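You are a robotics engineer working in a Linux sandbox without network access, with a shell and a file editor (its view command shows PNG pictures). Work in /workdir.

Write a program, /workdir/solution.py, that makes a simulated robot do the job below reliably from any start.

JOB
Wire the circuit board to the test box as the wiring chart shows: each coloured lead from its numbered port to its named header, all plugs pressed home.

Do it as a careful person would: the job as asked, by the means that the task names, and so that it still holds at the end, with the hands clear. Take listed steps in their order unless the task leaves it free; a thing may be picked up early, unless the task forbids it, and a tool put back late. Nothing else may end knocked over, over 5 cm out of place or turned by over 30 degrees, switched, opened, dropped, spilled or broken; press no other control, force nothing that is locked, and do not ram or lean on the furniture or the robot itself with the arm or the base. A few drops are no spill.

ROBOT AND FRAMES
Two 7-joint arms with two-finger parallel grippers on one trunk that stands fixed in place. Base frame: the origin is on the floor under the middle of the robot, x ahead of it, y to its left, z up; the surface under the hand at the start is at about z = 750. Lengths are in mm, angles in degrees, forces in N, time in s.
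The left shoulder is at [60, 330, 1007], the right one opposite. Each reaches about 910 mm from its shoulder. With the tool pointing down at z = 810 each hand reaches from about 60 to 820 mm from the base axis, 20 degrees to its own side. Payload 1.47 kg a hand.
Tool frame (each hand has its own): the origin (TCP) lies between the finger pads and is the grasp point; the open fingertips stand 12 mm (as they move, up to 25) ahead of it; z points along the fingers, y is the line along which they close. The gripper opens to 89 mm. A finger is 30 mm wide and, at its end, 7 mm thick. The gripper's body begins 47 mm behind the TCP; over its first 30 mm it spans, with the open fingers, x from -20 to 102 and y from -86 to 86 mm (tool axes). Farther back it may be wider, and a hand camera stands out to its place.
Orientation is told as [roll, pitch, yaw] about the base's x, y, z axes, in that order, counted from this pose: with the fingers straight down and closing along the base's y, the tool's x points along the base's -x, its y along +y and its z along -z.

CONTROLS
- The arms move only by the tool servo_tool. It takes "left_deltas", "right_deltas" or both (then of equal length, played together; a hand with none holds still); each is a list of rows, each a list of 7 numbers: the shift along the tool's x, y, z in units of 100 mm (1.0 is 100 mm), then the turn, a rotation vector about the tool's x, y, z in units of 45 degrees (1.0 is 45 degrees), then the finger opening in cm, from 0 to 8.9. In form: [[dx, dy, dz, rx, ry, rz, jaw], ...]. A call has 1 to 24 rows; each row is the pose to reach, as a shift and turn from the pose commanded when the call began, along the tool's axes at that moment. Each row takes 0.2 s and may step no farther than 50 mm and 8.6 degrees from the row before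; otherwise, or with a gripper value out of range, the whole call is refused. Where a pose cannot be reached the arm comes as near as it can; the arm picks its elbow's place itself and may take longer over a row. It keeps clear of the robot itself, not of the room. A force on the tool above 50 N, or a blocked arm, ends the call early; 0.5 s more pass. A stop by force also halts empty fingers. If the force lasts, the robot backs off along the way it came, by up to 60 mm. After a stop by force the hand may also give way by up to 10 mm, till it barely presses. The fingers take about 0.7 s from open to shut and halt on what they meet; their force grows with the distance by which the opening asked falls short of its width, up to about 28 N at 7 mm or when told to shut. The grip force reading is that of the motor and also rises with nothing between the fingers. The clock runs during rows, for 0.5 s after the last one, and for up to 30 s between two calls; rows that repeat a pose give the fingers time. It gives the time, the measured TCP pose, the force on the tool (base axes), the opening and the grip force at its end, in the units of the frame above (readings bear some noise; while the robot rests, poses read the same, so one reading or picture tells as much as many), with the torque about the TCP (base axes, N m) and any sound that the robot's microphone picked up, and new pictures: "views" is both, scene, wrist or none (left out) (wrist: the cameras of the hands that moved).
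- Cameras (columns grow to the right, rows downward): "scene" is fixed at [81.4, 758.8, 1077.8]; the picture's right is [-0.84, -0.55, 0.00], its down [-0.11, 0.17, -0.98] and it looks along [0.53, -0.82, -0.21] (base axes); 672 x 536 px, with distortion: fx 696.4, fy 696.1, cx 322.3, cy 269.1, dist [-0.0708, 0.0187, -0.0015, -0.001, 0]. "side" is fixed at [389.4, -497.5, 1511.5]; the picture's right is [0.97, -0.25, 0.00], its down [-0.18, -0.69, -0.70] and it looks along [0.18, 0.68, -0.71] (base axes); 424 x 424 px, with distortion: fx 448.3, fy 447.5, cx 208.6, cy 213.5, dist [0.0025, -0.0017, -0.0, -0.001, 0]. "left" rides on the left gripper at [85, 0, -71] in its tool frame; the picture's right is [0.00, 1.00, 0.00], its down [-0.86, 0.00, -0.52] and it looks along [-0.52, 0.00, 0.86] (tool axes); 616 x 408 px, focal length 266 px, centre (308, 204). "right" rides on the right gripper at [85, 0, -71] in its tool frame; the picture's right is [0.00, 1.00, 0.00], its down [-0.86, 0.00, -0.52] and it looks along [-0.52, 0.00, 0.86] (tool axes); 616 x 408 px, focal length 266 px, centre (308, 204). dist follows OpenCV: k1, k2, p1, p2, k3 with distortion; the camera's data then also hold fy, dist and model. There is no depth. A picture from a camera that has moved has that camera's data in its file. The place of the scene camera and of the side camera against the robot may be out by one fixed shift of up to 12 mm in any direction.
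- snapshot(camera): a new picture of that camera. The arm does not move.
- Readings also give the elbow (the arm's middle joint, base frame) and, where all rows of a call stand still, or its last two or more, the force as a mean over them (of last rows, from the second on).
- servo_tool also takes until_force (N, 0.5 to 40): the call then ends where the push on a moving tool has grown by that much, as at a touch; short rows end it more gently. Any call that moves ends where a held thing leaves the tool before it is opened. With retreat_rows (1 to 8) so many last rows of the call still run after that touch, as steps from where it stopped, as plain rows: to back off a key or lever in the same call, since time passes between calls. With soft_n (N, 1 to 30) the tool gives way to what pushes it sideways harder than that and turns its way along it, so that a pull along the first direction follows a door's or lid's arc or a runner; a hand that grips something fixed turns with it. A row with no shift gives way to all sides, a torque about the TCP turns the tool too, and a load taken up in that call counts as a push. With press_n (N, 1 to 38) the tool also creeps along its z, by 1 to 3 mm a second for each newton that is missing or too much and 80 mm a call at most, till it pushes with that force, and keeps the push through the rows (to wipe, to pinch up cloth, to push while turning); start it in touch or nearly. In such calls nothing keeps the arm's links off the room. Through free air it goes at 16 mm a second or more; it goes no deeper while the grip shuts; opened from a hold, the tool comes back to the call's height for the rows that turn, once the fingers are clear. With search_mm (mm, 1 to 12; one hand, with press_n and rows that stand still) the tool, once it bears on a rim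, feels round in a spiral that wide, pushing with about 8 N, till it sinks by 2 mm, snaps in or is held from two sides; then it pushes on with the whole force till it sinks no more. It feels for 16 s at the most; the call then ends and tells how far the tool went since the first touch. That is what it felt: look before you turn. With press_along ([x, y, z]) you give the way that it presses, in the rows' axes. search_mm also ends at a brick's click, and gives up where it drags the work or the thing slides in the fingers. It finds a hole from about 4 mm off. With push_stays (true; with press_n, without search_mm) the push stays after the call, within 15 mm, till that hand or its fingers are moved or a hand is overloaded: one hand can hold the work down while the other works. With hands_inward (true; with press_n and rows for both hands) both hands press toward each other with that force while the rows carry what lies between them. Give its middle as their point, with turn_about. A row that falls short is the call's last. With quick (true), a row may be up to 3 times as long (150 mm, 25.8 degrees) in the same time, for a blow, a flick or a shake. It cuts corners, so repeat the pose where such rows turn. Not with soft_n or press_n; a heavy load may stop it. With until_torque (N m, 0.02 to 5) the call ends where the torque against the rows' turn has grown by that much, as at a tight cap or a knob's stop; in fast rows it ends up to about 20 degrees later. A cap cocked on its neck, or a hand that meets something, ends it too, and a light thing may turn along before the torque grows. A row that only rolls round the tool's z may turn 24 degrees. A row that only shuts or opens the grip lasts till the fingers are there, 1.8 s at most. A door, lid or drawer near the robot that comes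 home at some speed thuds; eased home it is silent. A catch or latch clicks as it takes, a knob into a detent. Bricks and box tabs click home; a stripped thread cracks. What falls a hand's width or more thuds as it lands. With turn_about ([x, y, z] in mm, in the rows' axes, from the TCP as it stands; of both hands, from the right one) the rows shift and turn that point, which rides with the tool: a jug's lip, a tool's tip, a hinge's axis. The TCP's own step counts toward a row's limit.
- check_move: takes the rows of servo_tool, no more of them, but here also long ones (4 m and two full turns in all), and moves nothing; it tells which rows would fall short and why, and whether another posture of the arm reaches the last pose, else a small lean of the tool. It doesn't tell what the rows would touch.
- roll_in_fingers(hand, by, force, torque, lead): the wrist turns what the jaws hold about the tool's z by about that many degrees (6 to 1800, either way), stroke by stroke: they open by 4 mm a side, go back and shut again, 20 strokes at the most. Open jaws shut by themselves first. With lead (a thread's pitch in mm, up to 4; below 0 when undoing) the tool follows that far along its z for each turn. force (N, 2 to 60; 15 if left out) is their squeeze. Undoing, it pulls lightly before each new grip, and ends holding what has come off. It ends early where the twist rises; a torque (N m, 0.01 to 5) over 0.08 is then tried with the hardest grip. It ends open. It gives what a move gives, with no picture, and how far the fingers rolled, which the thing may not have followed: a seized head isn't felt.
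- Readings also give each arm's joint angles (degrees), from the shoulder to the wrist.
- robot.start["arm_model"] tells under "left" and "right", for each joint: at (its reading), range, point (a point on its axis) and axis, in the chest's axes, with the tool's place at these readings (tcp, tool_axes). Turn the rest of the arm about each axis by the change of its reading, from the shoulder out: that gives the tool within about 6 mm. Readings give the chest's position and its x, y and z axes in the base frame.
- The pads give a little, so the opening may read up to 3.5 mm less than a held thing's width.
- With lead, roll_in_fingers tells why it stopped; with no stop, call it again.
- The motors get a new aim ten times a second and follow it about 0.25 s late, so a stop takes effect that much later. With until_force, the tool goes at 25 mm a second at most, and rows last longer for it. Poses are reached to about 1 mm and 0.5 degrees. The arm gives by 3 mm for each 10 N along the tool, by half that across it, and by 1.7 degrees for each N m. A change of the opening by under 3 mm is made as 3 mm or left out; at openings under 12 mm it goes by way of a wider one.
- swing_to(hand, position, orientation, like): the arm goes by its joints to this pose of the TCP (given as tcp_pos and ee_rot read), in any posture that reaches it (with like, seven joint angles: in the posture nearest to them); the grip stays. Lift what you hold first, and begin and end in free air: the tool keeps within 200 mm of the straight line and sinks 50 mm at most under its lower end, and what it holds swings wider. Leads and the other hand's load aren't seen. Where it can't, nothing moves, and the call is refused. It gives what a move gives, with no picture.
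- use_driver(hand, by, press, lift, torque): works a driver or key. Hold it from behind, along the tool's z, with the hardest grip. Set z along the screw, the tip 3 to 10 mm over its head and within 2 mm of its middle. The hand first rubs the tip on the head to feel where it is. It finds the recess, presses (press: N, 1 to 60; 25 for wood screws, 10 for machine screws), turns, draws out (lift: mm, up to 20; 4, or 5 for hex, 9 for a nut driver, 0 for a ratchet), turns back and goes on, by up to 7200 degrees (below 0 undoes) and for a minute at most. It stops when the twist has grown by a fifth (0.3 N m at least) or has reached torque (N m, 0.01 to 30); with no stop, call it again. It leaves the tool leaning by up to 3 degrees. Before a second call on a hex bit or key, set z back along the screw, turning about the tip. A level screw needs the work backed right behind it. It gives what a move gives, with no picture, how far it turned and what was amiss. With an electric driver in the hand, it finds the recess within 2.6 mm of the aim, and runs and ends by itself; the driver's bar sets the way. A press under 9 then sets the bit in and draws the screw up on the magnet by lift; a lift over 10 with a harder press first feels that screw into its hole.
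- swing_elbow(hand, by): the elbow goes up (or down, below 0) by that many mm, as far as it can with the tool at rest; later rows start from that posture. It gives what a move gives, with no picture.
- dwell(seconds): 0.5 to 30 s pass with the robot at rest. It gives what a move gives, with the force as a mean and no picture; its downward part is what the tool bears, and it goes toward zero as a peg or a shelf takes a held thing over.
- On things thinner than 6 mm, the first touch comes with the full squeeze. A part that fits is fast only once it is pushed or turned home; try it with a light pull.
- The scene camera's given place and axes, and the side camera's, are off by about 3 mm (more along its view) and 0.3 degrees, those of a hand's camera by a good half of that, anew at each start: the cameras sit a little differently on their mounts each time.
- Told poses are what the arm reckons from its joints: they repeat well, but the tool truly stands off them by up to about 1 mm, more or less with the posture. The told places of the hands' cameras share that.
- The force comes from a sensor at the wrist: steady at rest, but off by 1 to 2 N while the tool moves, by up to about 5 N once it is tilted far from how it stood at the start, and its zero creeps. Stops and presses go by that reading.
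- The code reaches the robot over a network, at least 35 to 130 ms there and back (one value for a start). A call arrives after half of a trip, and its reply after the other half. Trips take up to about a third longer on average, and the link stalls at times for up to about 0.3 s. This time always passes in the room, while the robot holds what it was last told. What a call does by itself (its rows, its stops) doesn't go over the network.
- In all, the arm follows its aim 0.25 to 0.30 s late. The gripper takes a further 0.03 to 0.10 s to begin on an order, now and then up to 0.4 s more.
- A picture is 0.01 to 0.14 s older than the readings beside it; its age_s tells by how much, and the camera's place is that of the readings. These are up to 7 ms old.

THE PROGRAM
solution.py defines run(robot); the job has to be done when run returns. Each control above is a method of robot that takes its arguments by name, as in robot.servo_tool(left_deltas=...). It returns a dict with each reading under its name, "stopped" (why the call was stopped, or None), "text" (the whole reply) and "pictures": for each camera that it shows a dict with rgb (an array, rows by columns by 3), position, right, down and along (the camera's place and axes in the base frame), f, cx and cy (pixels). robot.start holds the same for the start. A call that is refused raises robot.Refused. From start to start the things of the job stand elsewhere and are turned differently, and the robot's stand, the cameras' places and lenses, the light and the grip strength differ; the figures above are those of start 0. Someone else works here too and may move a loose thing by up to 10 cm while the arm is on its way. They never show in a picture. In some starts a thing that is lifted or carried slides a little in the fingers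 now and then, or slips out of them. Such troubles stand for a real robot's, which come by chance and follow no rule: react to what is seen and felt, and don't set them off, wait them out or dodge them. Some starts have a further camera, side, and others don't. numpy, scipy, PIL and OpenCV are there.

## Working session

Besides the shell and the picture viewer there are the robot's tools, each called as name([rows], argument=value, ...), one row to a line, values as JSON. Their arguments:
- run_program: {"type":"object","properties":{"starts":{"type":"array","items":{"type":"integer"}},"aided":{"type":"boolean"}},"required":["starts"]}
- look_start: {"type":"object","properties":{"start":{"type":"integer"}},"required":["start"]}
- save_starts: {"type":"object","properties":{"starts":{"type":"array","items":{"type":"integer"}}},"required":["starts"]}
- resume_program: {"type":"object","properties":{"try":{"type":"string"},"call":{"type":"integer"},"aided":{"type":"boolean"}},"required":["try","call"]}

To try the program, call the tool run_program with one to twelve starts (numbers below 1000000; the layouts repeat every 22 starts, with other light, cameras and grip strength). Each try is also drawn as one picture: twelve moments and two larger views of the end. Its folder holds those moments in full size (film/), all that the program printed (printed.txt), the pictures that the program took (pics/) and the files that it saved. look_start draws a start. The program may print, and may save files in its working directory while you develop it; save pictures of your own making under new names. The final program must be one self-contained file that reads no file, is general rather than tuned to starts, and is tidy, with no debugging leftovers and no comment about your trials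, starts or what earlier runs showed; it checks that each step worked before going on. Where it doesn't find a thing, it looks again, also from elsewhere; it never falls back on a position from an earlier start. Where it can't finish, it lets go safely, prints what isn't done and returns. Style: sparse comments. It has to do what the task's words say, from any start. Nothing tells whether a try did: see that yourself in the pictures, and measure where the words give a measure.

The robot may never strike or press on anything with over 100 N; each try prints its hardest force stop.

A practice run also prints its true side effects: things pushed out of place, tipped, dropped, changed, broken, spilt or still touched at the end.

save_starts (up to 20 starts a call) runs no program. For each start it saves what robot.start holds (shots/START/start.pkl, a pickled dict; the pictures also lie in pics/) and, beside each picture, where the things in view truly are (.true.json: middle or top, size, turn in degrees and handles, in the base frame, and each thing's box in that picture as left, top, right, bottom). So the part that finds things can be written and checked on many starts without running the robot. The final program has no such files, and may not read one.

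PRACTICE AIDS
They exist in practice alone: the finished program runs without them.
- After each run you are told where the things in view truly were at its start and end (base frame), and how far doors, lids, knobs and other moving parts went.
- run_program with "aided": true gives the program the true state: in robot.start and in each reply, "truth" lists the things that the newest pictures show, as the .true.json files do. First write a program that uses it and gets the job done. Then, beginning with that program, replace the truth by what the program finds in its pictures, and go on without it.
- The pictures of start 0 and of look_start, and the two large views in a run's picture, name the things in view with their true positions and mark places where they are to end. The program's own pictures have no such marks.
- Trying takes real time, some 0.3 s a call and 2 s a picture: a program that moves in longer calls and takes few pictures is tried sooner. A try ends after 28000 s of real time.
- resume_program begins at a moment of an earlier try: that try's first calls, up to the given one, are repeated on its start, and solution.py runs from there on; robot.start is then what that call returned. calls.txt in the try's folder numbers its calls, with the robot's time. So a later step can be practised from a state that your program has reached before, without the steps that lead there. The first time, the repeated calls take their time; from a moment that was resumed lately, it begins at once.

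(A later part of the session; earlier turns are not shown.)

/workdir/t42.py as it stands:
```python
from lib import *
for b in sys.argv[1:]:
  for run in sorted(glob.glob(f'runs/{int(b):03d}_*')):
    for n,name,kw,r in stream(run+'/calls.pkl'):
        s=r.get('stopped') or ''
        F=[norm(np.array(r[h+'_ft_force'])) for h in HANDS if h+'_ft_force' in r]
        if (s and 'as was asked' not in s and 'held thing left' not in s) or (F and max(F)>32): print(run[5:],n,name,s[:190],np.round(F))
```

run_program(starts=[80,81,82,83,84,85,86,87,88,89,90,91])

```text
start 80: the program ran to its end; ended at 2813 s after 879 calls; force stops 0; side effects: none; picture: runs/021_start80/film.png
truly, at the start (base frame, mm): red lead middle [536.0, 195.0, 775.0]; red plug middle [601.0, 114.0, 784.0], turned -20.0 degrees; red plug middle [479.0, 185.0, 764.0], turned -93.0 degrees; blue lead middle [728.0, -1.0, 780.0]; blue plug middle [655.0, 93.0, 766.0], turned -71.0 degrees; blue plug middle [767.0, -124.0, 764.0], turned 84.0 degrees; white lead middle [477.0, 84.0, 768.0]; white plug middle [442.0, 36.0, 756.0], turned -85.0 degrees; white plug middle [454.0, 108.0, 760.0], turned -135.0 degrees; yellow lead middle [612.0, -197.0, 764.0]; yellow plug middle [627.0, -95.0, 768.0], turned -16.0 degrees; yellow plug middle [526.0, -89.0, 768.0], turned 17.0 degrees; green lead middle [691.0, -64.0, 783.0]; green plug middle [763.0, -177.0, 756.0], turned 72.0 degrees; green plug middle [582.0, 51.0, 781.0], turned 33.0 degrees; orange lead middle [579.0, 46.0, 782.0]
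truly, at the end (base frame, mm): red lead middle [687.0, 10.0, 822.0]; red plug middle [620.0, -25.0, 787.0], turned 91.0 degrees; red plug middle [727.0, 83.0, 817.0], turned -90.0 degrees; blue lead middle [627.0, 129.0, 803.0]; blue plug middle [575.0, 98.0, 787.0], turned 0.0 degrees; blue plug middle [727.0, 125.0, 817.0], turned -90.0 degrees; white lead middle [632.0, 66.0, 816.0]; white plug middle [507.0, 75.0, 787.0], turned 90.0 degrees; white plug middle [727.0, -1.0, 817.0], turned 90.0 degrees; yellow lead middle [662.0, 60.0, 817.0]; yellow plug middle [727.0, -43.0, 817.0], turned 90.0 degrees; yellow plug middle [620.0, 60.0, 787.0], turned 90.0 degrees; green lead middle [654.0, 16.0, 821.0]; green plug middle [727.0, 41.0, 817.0], turned -91.0 degrees; green plug middle [507.0, 15.0, 787.0], turned -89.0 degrees; orange lead middle [626.0, -52.0, 818.0]
All six leads are wired and pressed home.

start 81: the program ran to its end; ended at 2781 s after 992 calls; force stops 0; side effects: none; picture: runs/021_start81/film.png
truly, at the start (base frame, mm): red lead middle [588.0, -20.0, 770.0]; red plug middle [655.0, -132.0, 766.0], turned 50.0 degrees; red plug middle [578.0, 52.0, 766.0], turned -105.0 degrees; blue lead middle [543.0, 27.0, 780.0]; blue plug middle [511.0, -111.0, 784.0], turned 170.0 degrees; blue plug middle [477.0, 155.0, 756.0], turned 121.0 degrees; white lead middle [622.0, -5.0, 781.0]; white plug middle [777.0, -10.0, 757.0], turned -19.0 degrees; white plug middle [457.0, 16.0, 764.0], turned 6.0 degrees; yellow lead middle [526.0, -186.0, 789.0]; yellow plug middle [476.0, -242.0, 764.0], turned -102.0 degrees; yellow plug middle [498.0, -72.0, 784.0], turned 86.0 degrees; green lead middle [545.0, -175.0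, 767.0]; green plug middle [465.0, -72.0, 764.0], turned -81.0 degrees; green plug middle [634.0, -196.0, 764.0], turned 106.0 degrees; orange lead middle [628.0, -141.0, 790.0]
truly, at the end (base frame, mm): red lead middle [699.0, -111.0, 815.0]; red plug middle [727.0, -17.0, 816.0], turned 89.0 degrees; red plug middle [621.0, -125.0, 787.0], turned 90.0 degrees; blue lead middle [648.0, 0.0, 811.0]; blue plug middle [575.0, -2.0, 787.0], turned 179.0 degrees; blue plug middle [727.0, 25.0, 817.0], turned -91.0 degrees; white lead middle [648.0, -32.0, 831.0]; white plug middle [728.0, -101.0, 817.0], turned -90.0 degrees; white plug middle [507.0, -25.0, 787.0], turned -91.0 degrees; yellow lead middle [690.0, -40.0, 817.0]; yellow plug middle [620.0, -40.0, 787.0], turned -90.0 degrees; yellow plug middle [727.0, -143.0, 817.0], turned 91.0 degrees; green lead middle [608.0, -45.0, 810.0]; green plug middle [507.0, -85.0, 787.0], turned 91.0 degrees; green plug middle [727.0, -59.0, 816.0], turned 90.0 degrees; orange lead middle [642.0, -146.0, 801.0]
All six leads are wired and pressed home.

start 82: the program ran to its end; ended at 2609 s after 905 calls; force stops 0; side effects: none; picture: runs/021_start82/film.png
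truly, at the start (base frame, mm): red lead middle [531.0, 119.0, 759.0]; red plug middle [460.0, 29.0, 762.0], turned -123.0 degrees; red plug middle [640.0, 34.0, 764.0], turned -94.0 degrees; blue lead middle [570.0, 170.0, 755.0]; blue plug middle [756.0, 145.0, 757.0], turned 177.0 degrees; blue plug middle [419.0, 133.0, 756.0], turned -89.0 degrees; white lead middle [492.0, -119.0, 781.0]; white plug middle [550.0, -144.0, 780.0], turned 58.0 degrees; white plug middle [572.0, -59.0, 784.0], turned -31.0 degrees; yellow lead middle [524.0, -217.0, 774.0]; yellow plug middle [606.0, -159.0, 784.0], turned -121.0 degrees; yellow plug middle [456.0, -156.0, 761.0], turned -72.0 degrees; green lead middle [537.0, -218.0, 768.0]; green plug middle [555.0, -194.0, 764.0], turned -129.0 degrees; green plug middle [475.0, -115.0, 764.0], turned -21.0 degrees; orange lead middle [606.0, -54.0, 773.0]
truly, at the end (base frame, mm): red lead middle [629.0, -71.0, 819.0]; red plug middle [620.0, -125.0, 787.0], turned 90.0 degrees; red plug middle [727.0, -17.0, 817.0], turned -89.0 degrees; blue lead middle [691.0, 42.0, 811.0]; blue plug middle [727.0, 25.0, 816.0], turned -90.0 degrees; blue plug middle [575.0, -2.0, 787.0], turned 180.0 degrees; white lead middle [619.0, -27.0, 813.0]; white plug middle [727.0, -101.0, 817.0], turned -90.0 degrees; white plug middle [507.0, -25.0, 787.0], turned -91.0 degrees; yellow lead middle [652.0, -94.0, 805.0]; yellow plug middle [619.0, -40.0, 787.0], turned -90.0 degrees; yellow plug middle [727.0, -143.0, 817.0], turned -90.0 degrees; green lead middle [637.0, -138.0, 826.0]; green plug middle [506.0, -86.0, 788.0], turned -90.0 degrees; green plug middle [727.0, -59.0, 817.0], turned -91.0 degrees; orange lead middle [628.0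, -171.0, 819.0]
All six leads are wired and pressed home.

start 83: the program ran to its end; ended at 4299 s after 1383 calls; force stops 0; side effects: wash tote was pushed out of place; picture: runs/021_start83/film.png
truly, at the start (base frame, mm): red lead middle [477.0, 12.0, 767.0]; red plug middle [470.0, -89.0, 764.0], turned 18.0 degrees; red plug middle [523.0, 137.0, 764.0], turned 88.0 degrees; blue lead middle [632.0, 202.0, 771.0]; blue plug middle [601.0, 132.0, 766.0], turned 152.0 degrees; blue plug middle [479.0, 180.0, 764.0], turned 116.0 degrees; white lead middle [711.0, 1.0, 799.0]; white plug middle [675.0, 161.0, 781.0], turned 5.0 degrees; white plug middle [722.0, -137.0, 764.0], turned -16.0 degrees; yellow lead middle [593.0, -90.0, 782.0]; yellow plug middle [634.0, -108.0, 766.0], turned 45.0 degrees; yellow plug middle [628.0, -56.0, 784.0], turned 83.0 degrees; green lead middle [522.0, -31.0, 783.0]; green plug middle [472.0, -10.0, 765.0], turned -78.0 degrees; green plug middle [532.0, 42.0, 784.0], turned 118.0 degrees; orange lead middle [632.0, 33.0, 793.0]
truly, at the end (base frame, mm): red lead middle [654.0, 48.0, 835.0]; red plug middle [620.0, -25.0, 787.0], turned 91.0 degrees; red plug middle [727.0, 83.0, 817.0], turned -90.0 degrees; blue lead middle [674.0, 155.0, 802.0]; blue plug middle [727.0, 125.0, 816.0], turned -90.0 degrees; blue plug middle [576.0, 98.0, 788.0], turned 180.0 degrees; white lead middle [630.0, 73.0, 801.0]; white plug middle [507.0, 75.0, 787.0], turned 90.0 degrees; white plug middle [728.0, -1.0, 817.0], turned -90.0 degrees; yellow lead middle [658.0, 46.0, 804.0]; yellow plug middle [620.0, 60.0, 787.0], turned -89.0 degrees; yellow plug middle [727.0, -43.0, 816.0], turned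 91.0 degrees; green lead middle [645.0, 34.0, 828.0]; green plug middle [508.0, 15.0, 788.0], turned 90.0 degrees; green plug middle [727.0, 41.0, 817.0], turned 90.0 degrees; orange lead middle [640.0, -11.0, 824.0]
All six leads are wired and pressed home.

start 84: the program ran to its end; ended at 2125 s after 709 calls; force stops 1, the hardest at 50 N; side effects: none; picture: runs/021_start84/film.png
truly, at the start (base frame, mm): red lead middle [512.0, 114.0, 773.0]; red plug middle [434.0, 84.0, 756.0], turned -132.0 degrees; red plug middle [518.0, -41.0, 766.0], turned -179.0 degrees; blue lead middle [449.0, 153.0, 774.0]; blue plug middle [477.0, 72.0, 768.0], turned -83.0 degrees; blue plug middle [478.0, 139.0, 769.0], turned 121.0 degrees; white lead middle [562.0, 115.0, 767.0]; white plug middle [657.0, -37.0, 771.0], turned 28.0 degrees; white plug middle [463.0, 288.0, 756.0], turned -55.0 degrees; yellow lead middle [733.0, 26.0, 789.0]; yellow plug middle [632.0, 53.0, 784.0], turned -140.0 degrees; yellow plug middle [754.0, -105.0, 764.0], turned 128.0 degrees; green lead middle [581.0, 64.0, 781.0]; green plug middle [519.0, 181.0, 764.0], turned 96.0 degrees; green plug middle [655.0, 101.0, 774.0], turned 62.0 degrees; orange lead middle [580.0, 70.0, 790.0]
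truly, at the end (base frame, mm): red lead middle [664.0, 87.0, 823.0]; red plug middle [727.0, 133.0, 818.0], turned -90.0 degrees; red plug middle [620.0, 25.0, 787.0], turned 91.0 degrees; blue lead middle [625.0, 133.0, 818.0]; blue plug middle [575.0, 148.0, 787.0], turned 0.0 degrees; blue plug middle [727.0, 175.0, 817.0], turned 90.0 degrees; white lead middle [607.0, 104.0, 807.0]; white plug middle [727.0, 49.0, 817.0], turned 89.0 degrees; white plug middle [507.0, 125.0, 787.0], turned 89.0 degrees; yellow lead middle [704.0, 92.0, 822.0]; yellow plug middle [620.0, 110.0, 787.0], turned -90.0 degrees; yellow plug middle [727.0, 7.0, 817.0], turned -90.0 degrees; green lead middle [620.0, 95.0, 815.0]; green plug middle [507.0, 65.0, 787.0], turned -90.0 degrees; green plug middle [727.0, 91.0, 816.0], turned -91.0 degrees; orange lead middle [628.0, 1.0, 800.0]
All six leads are wired and pressed home.

start 85: the program ran to its end; ended at 3840 s after 1273 calls; force stops 1, the hardest at 50 N; side effects: none; picture: runs/021_start85/film.png
truly, at the start (base frame, mm): red lead middle [448.0, 62.0, 761.0]; red plug middle [458.0, -107.0, 762.0], turned -86.0 degrees; red plug middle [440.0, 173.0, 765.0], turned -35.0 degrees; blue lead middle [580.0, 71.0, 781.0]; blue plug middle [604.0, -9.0, 784.0], turned 23.0 degrees; blue plug middle [457.0, 80.0, 762.0], turned 74.0 degrees; white lead middle [563.0, 87.0, 783.0]; white plug middle [494.0, 141.0, 769.0], turned 144.0 degrees; white plug middle [446.0, 113.0, 758.0], turned 90.0 degrees; yellow lead middle [530.0, -73.0, 777.0]; yellow plug middle [566.0, -51.0, 786.0], turned 28.0 degrees; yellow plug middle [467.0, 45.0, 764.0], turned -6.0 degrees; green lead middle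 [605.0, 25.0, 787.0]; green plug middle [544.0, 72.0, 784.0], turned 97.0 degrees; green plug middle [655.0, 72.0, 767.0], turned 120.0 degrees; orange lead middle [632.0, -39.0, 786.0]
truly, at the end (base frame, mm): red lead middle [724.0, 2.0, 806.0]; red plug middle [620.0, -25.0, 787.0], turned 90.0 degrees; red plug middle [727.0, 83.0, 817.0], turned 90.0 degrees; blue lead middle [632.0, 109.0, 817.0]; blue plug middle [575.0, 98.0, 787.0], turned 0.0 degrees; blue plug middle [727.0, 125.0, 817.0], turned -91.0 degrees; white lead middle [623.0, 45.0, 802.0]; white plug middle [507.0, 75.0, 787.0], turned 90.0 degrees; white plug middle [727.0, -1.0, 816.0], turned -91.0 degrees; yellow lead middle [633.0, 1.0, 809.0]; yellow plug middle [620.0, 60.0, 787.0], turned 91.0 degrees; yellow plug middle [727.0, -43.0, 817.0], turned 90.0 degrees; green lead middle [604.0, 62.0, 801.0]; green plug middle [507.0, 15.0, 787.0], turned 89.0 degrees; green plug middle [727.0, 41.0, 816.0], turned 90.0 degrees; orange lead middle [660.0, -68.0, 817.0]
All six leads are wired and pressed home.

start 86: the program ran to its end; ended at 2166 s after 770 calls; force stops 0; side effects: none; picture: runs/021_start86/film.png
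truly, at the start (base frame, mm): red lead middle [594.0, 89.0, 801.0]; red plug middle [658.0, 97.0, 764.0], turned -162.0 degrees; red plug middle [509.0, 42.0, 784.0], turned 96.0 degrees; blue lead middle [559.0, 78.0, 776.0]; blue plug middle [650.0, -30.0, 767.0], turned -119.0 degrees; blue plug middle [429.0, 34.0, 758.0], turned 77.0 degrees; white lead middle [603.0, 198.0, 765.0]; white plug middle [452.0, 83.0, 760.0], turned 144.0 degrees; white plug middle [660.0, 162.0, 764.0], turned 149.0 degrees; yellow lead middle [586.0, -48.0, 777.0]; yellow plug middle [519.0, -42.0, 766.0], turned -171.0 degrees; yellow plug middle [653.0, 41.0, 778.0], turned -47.0 degrees; green lead middle [530.0, -4.0, 785.0]; green plug middle [599.0, 71.0, 784.0], turned -137.0 degrees; green plug middle [476.0, 2.0, 766.0], turned 155.0 degrees; orange lead middle [557.0, -54.0, 779.0]
truly, at the end (base frame, mm): red lead middle [691.0, 73.0, 816.0]; red plug middle [727.0, 133.0, 817.0], turned -89.0 degrees; red plug middle [620.0, 25.0, 787.0], turned 90.0 degrees; blue lead middle [647.0, 167.0, 821.0]; blue plug middle [727.0, 175.0, 817.0], turned 90.0 degrees; blue plug middle [575.0, 148.0, 787.0], turned -1.0 degrees; white lead middle [627.0, 118.0, 816.0]; white plug middle [507.0, 125.0, 787.0], turned -90.0 degrees; white plug middle [728.0, 49.0, 817.0], turned -90.0 degrees; yellow lead middle [657.0, 109.0, 815.0]; yellow plug middle [620.0, 110.0, 787.0], turned 90.0 degrees; yellow plug middle [727.0, 7.0, 817.0], turned 90.0 degrees; green lead middle [636.0, 50.0, 820.0]; green plug middle [507.0, 65.0, 787.0], turned -89.0 degrees; green plug middle [727.0, 91.0, 817.0], turned -89.0 degrees; orange lead middle [650.0, -41.0, 821.0]
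All six leads are wired and pressed home.

start 87: the program ran to its end; ended at 1882 s after 613 calls; force stops 0; side effects: none; picture: runs/021_start87/film.png
truly, at the start (base frame, mm): red lead middle [512.0, 38.0, 783.0]; red plug middle [601.0, 48.0, 784.0], turned -119.0 degrees; red plug middle [437.0, -75.0, 759.0], turned 115.0 degrees; blue lead middle [599.0, 75.0, 786.0]; blue plug middle [461.0, 87.0, 764.0], turned -5.0 degrees; white lead middle [510.0, 258.0, 763.0]; white plug middle [480.0, 313.0, 759.0], turned -61.0 degrees; white plug middle [422.0, 219.0, 757.0], turned 62.0 degrees; yellow lead middle [582.0, 93.0, 783.0]; yellow plug middle [566.0, 200.0, 765.0], turned -42.0 degrees; yellow plug middle [656.0, -3.0, 767.0], turned 126.0 degrees; green lead middle [564.0, -29.0, 776.0]; green plug middle [527.0, 67.0, 784.0], turned -9.0 degrees; green plug middle [477.0, -69.0, 764.0], turned 90.0 degrees; orange lead middle [542.0, 19.0, 792.0]; orange plug middle [437.0, -24.0, 758.0], turned 6.0 degrees
truly, at the end (base frame, mm): red lead middle [661.0, 56.0, 800.0]; red plug middle [620.0, 25.0, 787.0], turned -89.0 degrees; red plug middle [727.0, 133.0, 816.0], turned 90.0 degrees; blue lead middle [641.0, 177.0, 806.0]; blue plug middle [575.0, 148.0, 787.0], turned 180.0 degrees; blue plug middle [727.0, 175.0, 816.0], turned -91.0 degrees; white lead middle [630.0, 112.0, 810.0]; white plug middle [727.0, 49.0, 816.0], turned -89.0 degrees; white plug middle [507.0, 125.0, 787.0], turned 89.0 degrees; yellow lead middle [666.0, 59.0, 816.0]; yellow plug middle [620.0, 110.0, 787.0], turned 89.0 degrees; yellow plug middle [727.0, 7.0, 817.0], turned 89.0 degrees; green lead middle [584.0, 89.0,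 799.0]; green plug middle [727.0, 91.0, 816.0], turned 90.0 degrees; green plug middle [507.0, 65.0, 787.0], turned -90.0 degrees; orange lead middle [632.0, -74.0, 806.0]
All six leads are wired and pressed home.

start 88: the program ran to its end; ended at 2309 s after 771 calls; force stops 0; side effects: none; picture: runs/021_start88/film.png
truly, at the start (base frame, mm): red lead middle [492.0, 146.0, 775.0]; red plug middle [470.0, -2.0, 765.0], turned -130.0 degrees; red plug middle [517.0, 99.0, 784.0], turned 23.0 degrees; blue lead middle [509.0, 228.0, 762.0]; blue plug middle [455.0, 244.0, 761.0], turned -33.0 degrees; blue plug middle [473.0, 104.0, 765.0], turned 134.0 degrees; white lead middle [559.0, 101.0, 793.0]; white plug middle [629.0, 57.0, 784.0], turned 33.0 degrees; white plug middle [509.0, 47.0, 784.0], turned 14.0 degrees; yellow lead middle [533.0, -2.0, 793.0]; yellow plug middle [647.0, -123.0, 761.0], turned -96.0 degrees; yellow plug middle [502.0, 167.0, 784.0], turned -130.0 degrees; green lead middle [549.0, -79.0, 773.0]; green plug middle [437.0, 63.0, 759.0], turned 28.0 degrees; green plug middle [616.0, -45.0, 764.0], turned -35.0 degrees; orange lead middle [674.0, -142.0, 763.0]
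truly, at the end (base frame, mm): red lead middle [643.0, 119.0, 803.0]; red plug middle [727.0, 133.0, 817.0], turned -90.0 degrees; red plug middle [620.0, 25.0, 787.0], turned 90.0 degrees; blue lead middle [614.0, 142.0, 818.0]; blue plug middle [728.0, 177.0, 818.0], turned 90.0 degrees; blue plug middle [575.0, 148.0, 787.0], turned 0.0 degrees; white lead middle [597.0, 116.0, 817.0]; white plug middle [727.0, 49.0, 816.0], turned -90.0 degrees; white plug middle [507.0, 126.0, 788.0], turned 89.0 degrees; yellow lead middle [683.0, 103.0, 812.0]; yellow plug middle [727.0, 7.0, 816.0], turned -90.0 degrees; yellow plug middle [620.0, 110.0, 787.0], turned -90.0 degrees; green lead middle [640.0, 38.0, 818.0]; green plug middle [507.0, 65.0, 787.0], turned 89.0 degrees; green plug middle [727.0, 91.0, 816.0], turned -91.0 degrees; orange lead middle [606.0, 2.0, 814.0]
All six leads are wired and pressed home.

start 89: the program ran to its end; ended at 3323 s after 1171 calls; force stops 2, the hardest at 89 N; side effects: none; picture: runs/021_start89/film.png
truly, at the start (base frame, mm): red lead middle [530.0, 111.0, 761.0]; red plug middle [556.0, 34.0, 765.0], turned -27.0 degrees; red plug middle [485.0, 166.0, 757.0], turned 26.0 degrees; blue lead middle [700.0, 47.0, 788.0]; blue plug middle [737.0, 140.0, 756.0], turned -74.0 degrees; white lead middle [665.0, -5.0, 794.0]; white plug middle [586.0, -21.0, 784.0], turned 122.0 degrees; white plug middle [664.0, -135.0, 764.0], turned 168.0 degrees; yellow lead middle [560.0, -94.0, 791.0]; yellow plug middle [629.0, 3.0, 784.0], turned 159.0 degrees; yellow plug middle [630.0, -157.0, 784.0], turned 124.0 degrees; green lead middle [641.0, -104.0, 776.0]; green plug middle [595.0, 46.0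, 768.0], turned 175.0 degrees; green plug middle [743.0, -254.0, 766.0], turned -132.0 degrees; orange lead middle [713.0, -79.0, 790.0]; orange plug middle [585.0, -204.0, 765.0], turned 41.0 degrees
truly, at the end (base frame, mm): red lead middle [633.0, -83.0, 822.0]; red plug middle [727.0, -17.0, 816.0], turned 90.0 degrees; red plug middle [620.0, -125.0, 787.0], turned 89.0 degrees; blue lead middle [661.0, -31.0, 838.0]; blue plug middle [575.0, -2.0, 787.0], turned -1.0 degrees; blue plug middle [726.0, 24.0, 817.0], turned -90.0 degrees; white lead middle [588.0, -37.0, 809.0]; white plug middle [507.0, -25.0, 787.0], turned -91.0 degrees; white plug middle [727.0, -101.0, 817.0], turned -90.0 degrees; yellow lead middle [636.0, -73.0, 813.0]; yellow plug middle [727.0, -143.0, 817.0], turned 90.0 degrees; yellow plug middle [620.0, -41.0, 788.0], turned -89.0 degrees; green lead middle [623.0, -101.0, 829.0]; green plug middle [507.0, -85.0, 787.0], turned 90.0 degrees; green plug middle [727.0, -59.0, 817.0], turned 90.0 degrees; orange lead middle [634.0, -129.0, 832.0]
All six leads are wired and pressed home.

start 90: the program ran to its end; ended at 2811 s after 1039 calls; force stops 0; side effects: none; picture: runs/021_start90/film.png
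truly, at the start (base frame, mm): red lead middle [549.0, -50.0, 781.0]; red plug middle [583.0, -191.0, 765.0], turned -113.0 degrees; red plug middle [589.0, -37.0, 784.0], turned -174.0 degrees; blue lead middle [529.0, -37.0, 783.0]; blue plug middle [652.0, -119.0, 766.0], turned -141.0 degrees; blue plug middle [473.0, 17.0, 764.0], turned -148.0 degrees; white lead middle [643.0, 62.0, 774.0]; white plug middle [536.0, -33.0, 784.0], turned -169.0 degrees; white plug middle [750.0, 128.0, 756.0], turned 65.0 degrees; yellow lead middle [474.0, -122.0, 776.0]; yellow plug middle [513.0, -73.0, 785.0], turned 135.0 degrees; yellow plug middle [459.0, -25.0, 762.0], turned 43.0 degrees; green lead middle [615.0, -96.0, 777.0]; green plug middle [613.0, 42.0, 765.0], turned -68.0 degrees; green plug middle [616.0, -82.0, 784.0], turned 166.0 degrees; orange lead middle [608.0, -105.0, 796.0]
truly, at the end (base frame, mm): red lead middle [676.0, -63.0, 814.0]; red plug middle [727.0, -17.0, 816.0], turned -90.0 degrees; red plug middle [620.0, -125.0, 787.0], turned 91.0 degrees; blue lead middle [653.0, -26.0, 838.0]; blue plug middle [575.0, -2.0, 787.0], turned 0.0 degrees; blue plug middle [727.0, 25.0, 816.0], turned 90.0 degrees; white lead middle [625.0, -59.0, 824.0]; white plug middle [728.0, -101.0, 817.0], turned -90.0 degrees; white plug middle [507.0, -25.0, 787.0], turned 91.0 degrees; yellow lead middle [648.0, -71.0, 843.0]; yellow plug middle [620.0, -40.0, 787.0], turned -89.0 degrees; yellow plug middle [727.0, -143.0, 817.0], turned -90.0 degrees; green lead middle [629.0, -85.0, 800.0]; green plug middle [727.0, -59.0, 817.0], turned -90.0 degrees; green plug middle [506.0, -85.0, 788.0], turned -91.0 degrees; orange lead middle [625.0, -161.0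, 811.0]
All six leads are wired and pressed home.

start 91: the program ran to its end; ended at 2651 s after 987 calls; force stops 0; side effects: none; picture: runs/021_start91/film.png
truly, at the start (base frame, mm): red lead middle [571.0, 248.0, 765.0]; red plug middle [759.0, 266.0, 760.0], turned -22.0 degrees; red plug middle [454.0, 227.0, 761.0], turned -24.0 degrees; blue lead middle [597.0, 116.0, 782.0]; blue plug middle [654.0, 0.0, 765.0], turned -141.0 degrees; blue plug middle [528.0, 64.0, 784.0], turned -145.0 degrees; white lead middle [549.0, 157.0, 779.0]; white plug middle [495.0, 44.0, 784.0], turned -92.0 degrees; white plug middle [455.0, 181.0, 762.0], turned 149.0 degrees; yellow lead middle [608.0, 60.0, 776.0]; yellow plug middle [641.0, -38.0, 766.0], turned 9.0 degrees; yellow plug middle [584.0, 200.0, 764.0], turned -116.0 degrees; green lead middle [474.0, 118.0, 793.0]; green plug middle [498.0, 141.0, 784.0], turned -47.0 degrees; green plug middle [578.0, 174.0, 765.0], turned -83.0 degrees; orange lead middle [553.0, 32.0, 790.0]
truly, at the end (base frame, mm): red lead middle [646.0, 60.0, 809.0]; red plug middle [620.0, 25.0, 787.0], turned -89.0 degrees; red plug middle [727.0, 133.0, 816.0], turned 89.0 degrees; blue lead middle [638.0, 135.0, 823.0]; blue plug middle [575.0, 148.0, 787.0], turned -180.0 degrees; blue plug middle [727.0, 175.0, 817.0], turned 89.0 degrees; white lead middle [607.0, 105.0, 842.0]; white plug middle [727.0, 49.0, 816.0], turned 90.0 degrees; white plug middle [507.0, 125.0, 787.0], turned -91.0 degrees; yellow lead middle [660.0, 63.0, 809.0]; yellow plug middle [727.0, 7.0, 816.0], turned -90.0 degrees; yellow plug middle [620.0, 110.0, 787.0], turned -90.0 degrees; green lead middle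 [576.0, 100.0, 806.0]; green plug middle [507.0, 65.0, 787.0], turned -90.0 degrees; green plug middle [727.0, 91.0, 816.0], turned 90.0 degrees; orange lead middle [665.0, -22.0, 819.0]
All six leads are wired and pressed home.
```

```bash
cd /workdir && export OMP_NUM_THREADS=1 OPENBLAS_NUM_THREADS=1 && python sm.py 21; python t42.py 21 | cut -c1-200
```

```text
== 021_start80
 |0 9:o2d^ |1 36:r2d^ |2 66:w6pp^ |3 120:Tb7 |3 135:Tg8 |3 150:g4d^ |4 181:y8p^ |5R 222:Tb10 |5R 237:b6p^ |6R 278:Ty8 |6 293:Tr8(pop) |5G 308:y4p^ |6 351:Tg8 |6 364:Tr9 |6 379:r6p!meet |6 401:w6p |7 438:r9p |8 475:o6p!pinch |8 489:Ty9!mc |8 499:g9d!carry |8 540:g8d!carry |8 557:y9pp!ns(thud) |8 623:y8p |9 664:b8pp!pinch |9 677:g8p!ns |9 744:g10p |10 778:o10p |11 815:Tb12 |11 830:b11p |12 none |12 none
== 021_start81
 |0W 5:b2d^ |1 47:o2d^ |2W 88:y3p^ |3 272:w7pp^ |4 324:g6p^ |5 366:Tr12 |5B 382:r7p^ |6 428:Tw8 |6 443:b9pp |7 493:Tr12(pop)!carry(pop) |5 508:r1d^ |6 541:Tr9(pop) |5 555:Ty8 |5 571:y5p^ |6 620:y9d!mp |6 632:Ty11 |6 648:y11d |7 671:Tb8!mc |7 683:Tb10 |7 698:b4p |8 740:o7pp |9 788:g7p!ns |9 815:g8p |10 854:r10p |11 894:Tw11 |11 907:w9p |12 946:FPANEL |12 964:FSERIAL |12 none |12 none
== 021_start82
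 |0 5:w2d^!ns |0 56:y2d^ |1 86:r5p^ |2 128:o5p^ |3 192:b6p^ |4 239:w6p |5 273:g7p^ |6 315:g5p |7 352:Tr10(thud)!carry(pop) |5 370:r6p^ |6 412:r5d!ns |6 427:y5p |7 479:r5p |8 517:w5p |9 550:b5p!meet |9 573:b6p |10 608:g6p |11 651:To17(pop) |10 667:Tr10 |10 682:r6d |11 707:To14 |11 721:To13 |11 734:o9pp |12 786:FCPU |12 805:Fport3 |12 827:FPANEL |12 851:FUSB |12 875:FUSB |12 none |12 none
== 021_start83
 |0 8:o1d^ |1 37:g2d^ |2 66:b4p^ |3 120:w2d^ |4 150:r9pp^ |5 204:Ty11 |5 219:y3p^ |6 282:Tr10(pop) |5 297:g9p!und |5 308:Tg9 |5 324:g5p^ |6 366:Ty10(pop) |5 383:y7p^!flat |5 417:y6p!flat |5 443:y8p!pinch |5 456:Ty10 |5 472:y7p^ |6 517:Ty9 |6 532:Tg8 |6 548:Tr9(pop) |5 564:r14p^ |6 610:Tr8(pop) |5 623:Tr9 |5 639:r2d^ |6 671:Ty9(pop) |5 687:y8p!mp |5B 699:y9p^ |6 738:r4d!ns |6 759:o5d |7 799:g7p!slip(pop) |6 822:g7d^ |7 900:g10p!mp |7 912:Tg9 |7 927:w5p |8 964:y6p |9 1001:b7pp |10 1047:Tr9(pop) |9 1064:Tg9!far |9 1071:g10pp |10 1116:r9d!mp |10 1130:Tr9(pop) |8 1145:g7p^ |9 1214:r8d |10 1242:o3d |11 1266:g9pp |12 1316:FUSB |12 1333:FPOWER |12 1358:FFAN |12 none |12 none
== 021_start84
 SHAKE |0 20:o2d^ |1G 62:y2d^ |2 91:w7p^ |3 154:r6p^ |4 194:g6p^ |5B 231:b6p^ |6 270:w7p!flat |6 295:Tg8 |6 310:Tr9 |6 325:r4p |7 361:y6pp |8 419:o7p |9 454:b7pp |10 500:g9p |11 535:w10pp |12 590:FFAN(pop) |11 609:Tb13!mc |11 621:Tb13 |11 636:b8pp |12 682:Fport5 |12 none |12 none
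== 021_start85
 |0 7:g3d^ |1 36:y2d!pinch |1 48:b6d^ |2BW 78:w6d^!carry |2 167:r8p^ |3 205:To8(thud) |3 221:o6d^ |4 251:Ty10 |4 266:y4p^(thud) |5W 307:y4d |6 335:w16p^!flat |6 368:w8p^!meet |6 421:b7pp(pop) |6 482:Tw10 |6 495:w10p^!ns |6 524:Tw9 |6 537:w8p |7 574:r5p!pinch |7 587:o6pp |8 635:Tr8 |8 648:r6p |9 726:b7p |10 760:g7p |11 797:w9p!ns |11 859:w7d!pinch |11 872:Tw8 |11 887:w9p!flat |11 946:Tw9 |11 961:w10p!flat |11 1010:Tw10(pop) |10 1026:w9p |11 1103:Tw8 |11 1116:w6p!meet |11 1139:w8p |12 1194:FUSB |12 1218:FFAN |12 1242:FPANEL |12 none |12 none
== 021_start86
 |0 5:r4d^ |1 36:g2d^ |2 63:o4p^ |3 133:b5p^ |4 173:w7p^ |5 227:Ty8 |5 243:y6d!und |5 254:Ty8 |5 267:y5p^ |6 307:Ty9 |6 321:Tg8!mc |6 335:To10 |6 348:Tg8 |6 364:r3p |7 405:y5d!mp |7 420:y6p |8 459:g5p |9 496:o8p |10 534:b9pp |11 587:w10pp |12 700:FPANEL |12 721:Fport5 |12 745:FFAN |12 none |12 none
== 021_start87
 |0 7:o2d^ |1W 42:r2d^ |2 71:w4p^ |3 110:b4p^ |4 153:Tg10 |4 166:g7p^ |5 216:Ty11 |5 232:y3p^ |6 276:o4p |7 313:Ty10 |7 329:Ty10 |7 344:Tr8 |7 357:r3p |8 396:y4p |9 457:w6p |10 494:b9d!ns |10 509:b7pp |11 557:Tg9 |11 572:g8p |12 none |12 none
== 021_start88
 |0W 7:y1d^ |1 76:w3d^ |2 106:r2d^ |3 136:g6p^ |4 176:b6p^ |5 224:To7 |5 241:o6p^!meet |5 267:o6d^ |6 309:Tg8!carry(pop) SHAKE |5 339:r5p!slip |5 358:r5p^ |6 401:r6p |7 437:Ty12!mc |7 450:Tg10 |7 464:y7p |8 503:g6d |9 528:To10 |9 543:o5p |10 582:w9pp!ns |10 620:w7p |11 666:b16pp!mp |11 676:b16pp |12 740:Fport1 |12 none |12 none
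== 021_start89
 |0 5:w4d^ |1 71:r4p^ |2 162:b5p^ |3 222:g6p^ |4 263:o4p^ |5 309:y7p^ |6 354:y7d |7 383:Tw9!mc |7 393:Tw9!mc |7 406:Tw11 |7 420:Tb12 |7 435:r4d!ns |7 452:o12pp(pop) |7 502:Tg8 |7 517:g8p^ |8 558:Tg10 |8 572:r5p(pop) |8 635:g9pp |9 689:o8p!slip |9 744:b5p |10 784:w6p |11 827:o10d!mp |11 840:To12(pop) |10 853:Tg11 |10 870:To13 |10 888:Tg11 |10 904:o12pp |10 953:r7d(pop) |11 981:g9p |12 1058:Fport3 |12 1078:FPANEL |12 1097:FPANEL |12 1119:FPANEL |12 1141:Fport4 |12 none |12 none
== 021_start90
 |0 6:r2d^ |1 38:y6d!mp |1 49:g3d^ |2 80:w7p^ |3 119:o6p^ |4 333:y7pp^ |5 397:Tb8 |5 410:b4p^ |6 451:Tb8 |6 466:Tr8(pop)!carry |5 483:y7d |6 508:w6p!flat |6 535:Ty9(pop) |5 551:y10d^(pop) |5B 616:Ty8 |5 629:b4p^ |6 726:Tg9 |6 741:o12pp |7 785:b4p |8 823:g5p |9 860:Tr11 |9 873:r6p!meet |9 896:r5d |10 929:w6p |11 982:Ty11 |11 995:y3p |12 none |12 none
== 021_start91
 |0 7:o2d^ |1 36:g4d^(thud) |2B 69:y3p^ |3 110:w7p^ |4 150:r7p^!ns |4 177:r5p^ |5 216:y6pp |6 320:Tw11 |6 333:Tb9 |6 349:Tb8 |6 364:b4p^ |7 422:To12 |7 435:To9 |7 452:g9pp |8 498:To11(pop) |7 515:o4p^!ns |7 647:o10pp^ |8 697:r6p |9 733:o6p |10 825:Tb15 |10 840:Tb13 |10 853:b9d |11 934:w11d |12 none |12 none
021_start84 601 servo_tool stopped in row 1 (left hand): the force on the tool passed its limit at 50 N (the readings are from after the stop); the commanded pose is now the measured one [2. 1.]
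021_start85 145 servo_tool stopped in row 4 (right hand): the force on the tool passed its limit at 50 N (the readings are from after the stop); the commanded pose is now the measured one [4. 4.]
021_start85 449 servo_tool stopped in row 1 (right hand): the arm was blocked (forearm on something outside); the commanded pose is now the measured one [1. 2.]
021_start85 451 servo_tool stopped in row 1 (right hand): the arm was blocked (forearm on something outside); the commanded pose is now the measured one [0. 2.]
021_start85 453 servo_tool stopped in row 2 (right hand): the arm was blocked; the commanded pose is now the measured one [0. 2.]
021_start85 455 servo_tool stopped in row 1 (right hand): the arm was blocked (forearm on something outside); the commanded pose is now the measured one [0. 2.]
021_start85 457 servo_tool stopped in row 1 (right hand): the arm was blocked (forearm on something outside); the commanded pose is now the measured one [0. 2.]
021_start85 459 servo_tool stopped in row 1 (right hand): the arm was blocked (forearm on something outside); the commanded pose is now the measured one [1. 2.]
021_start85 840 servo_tool stopped in row 23 (left hand): the arm was blocked; the commanded pose is now the measured one [2. 2.]
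021_start85 841 servo_tool stopped in row 2 (left hand): the arm was blocked; the commanded pose is now the measured one [1. 2.]
021_start85 843 servo_tool stopped in row 1 (left hand): the arm was blocked (forearm on something outside); the commanded pose is now the measured one [1. 2.]
021_start85 844 servo_tool stopped in row 1 (left hand): the arm was blocked; the commanded pose is now the measured one [2. 2.]
021_start85 845 servo_tool stopped in row 1 (left hand): the arm was blocked; the commanded pose is now the measured one [1. 2.]
021_start85 846 servo_tool stopped in row 1 (left hand): the arm was blocked (forearm on something outside); the commanded pose is now the measured one [2. 2.]
021_start85 847 servo_tool stopped in row 1 (left hand): the arm was blocked; the commanded pose is now the measured one [1. 2.]
021_start85 848 servo_tool stopped in row 1 (left hand): the arm was blocked (forearm on something outside); the commanded pose is now the measured one [1. 2.]
021_start89 26 servo_tool stopped in row 1 (right hand): the force on the tool passed its limit at 50 N (the readings are from after the stop); the commanded pose is now the measured one [1. 1.]
021_start89 724 servo_tool stopped in row 1 (right hand): the force on the tool passed its limit at 89 N (the readings are from after the stop); the commanded pose is now the measured one [ 1. 12.]
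```

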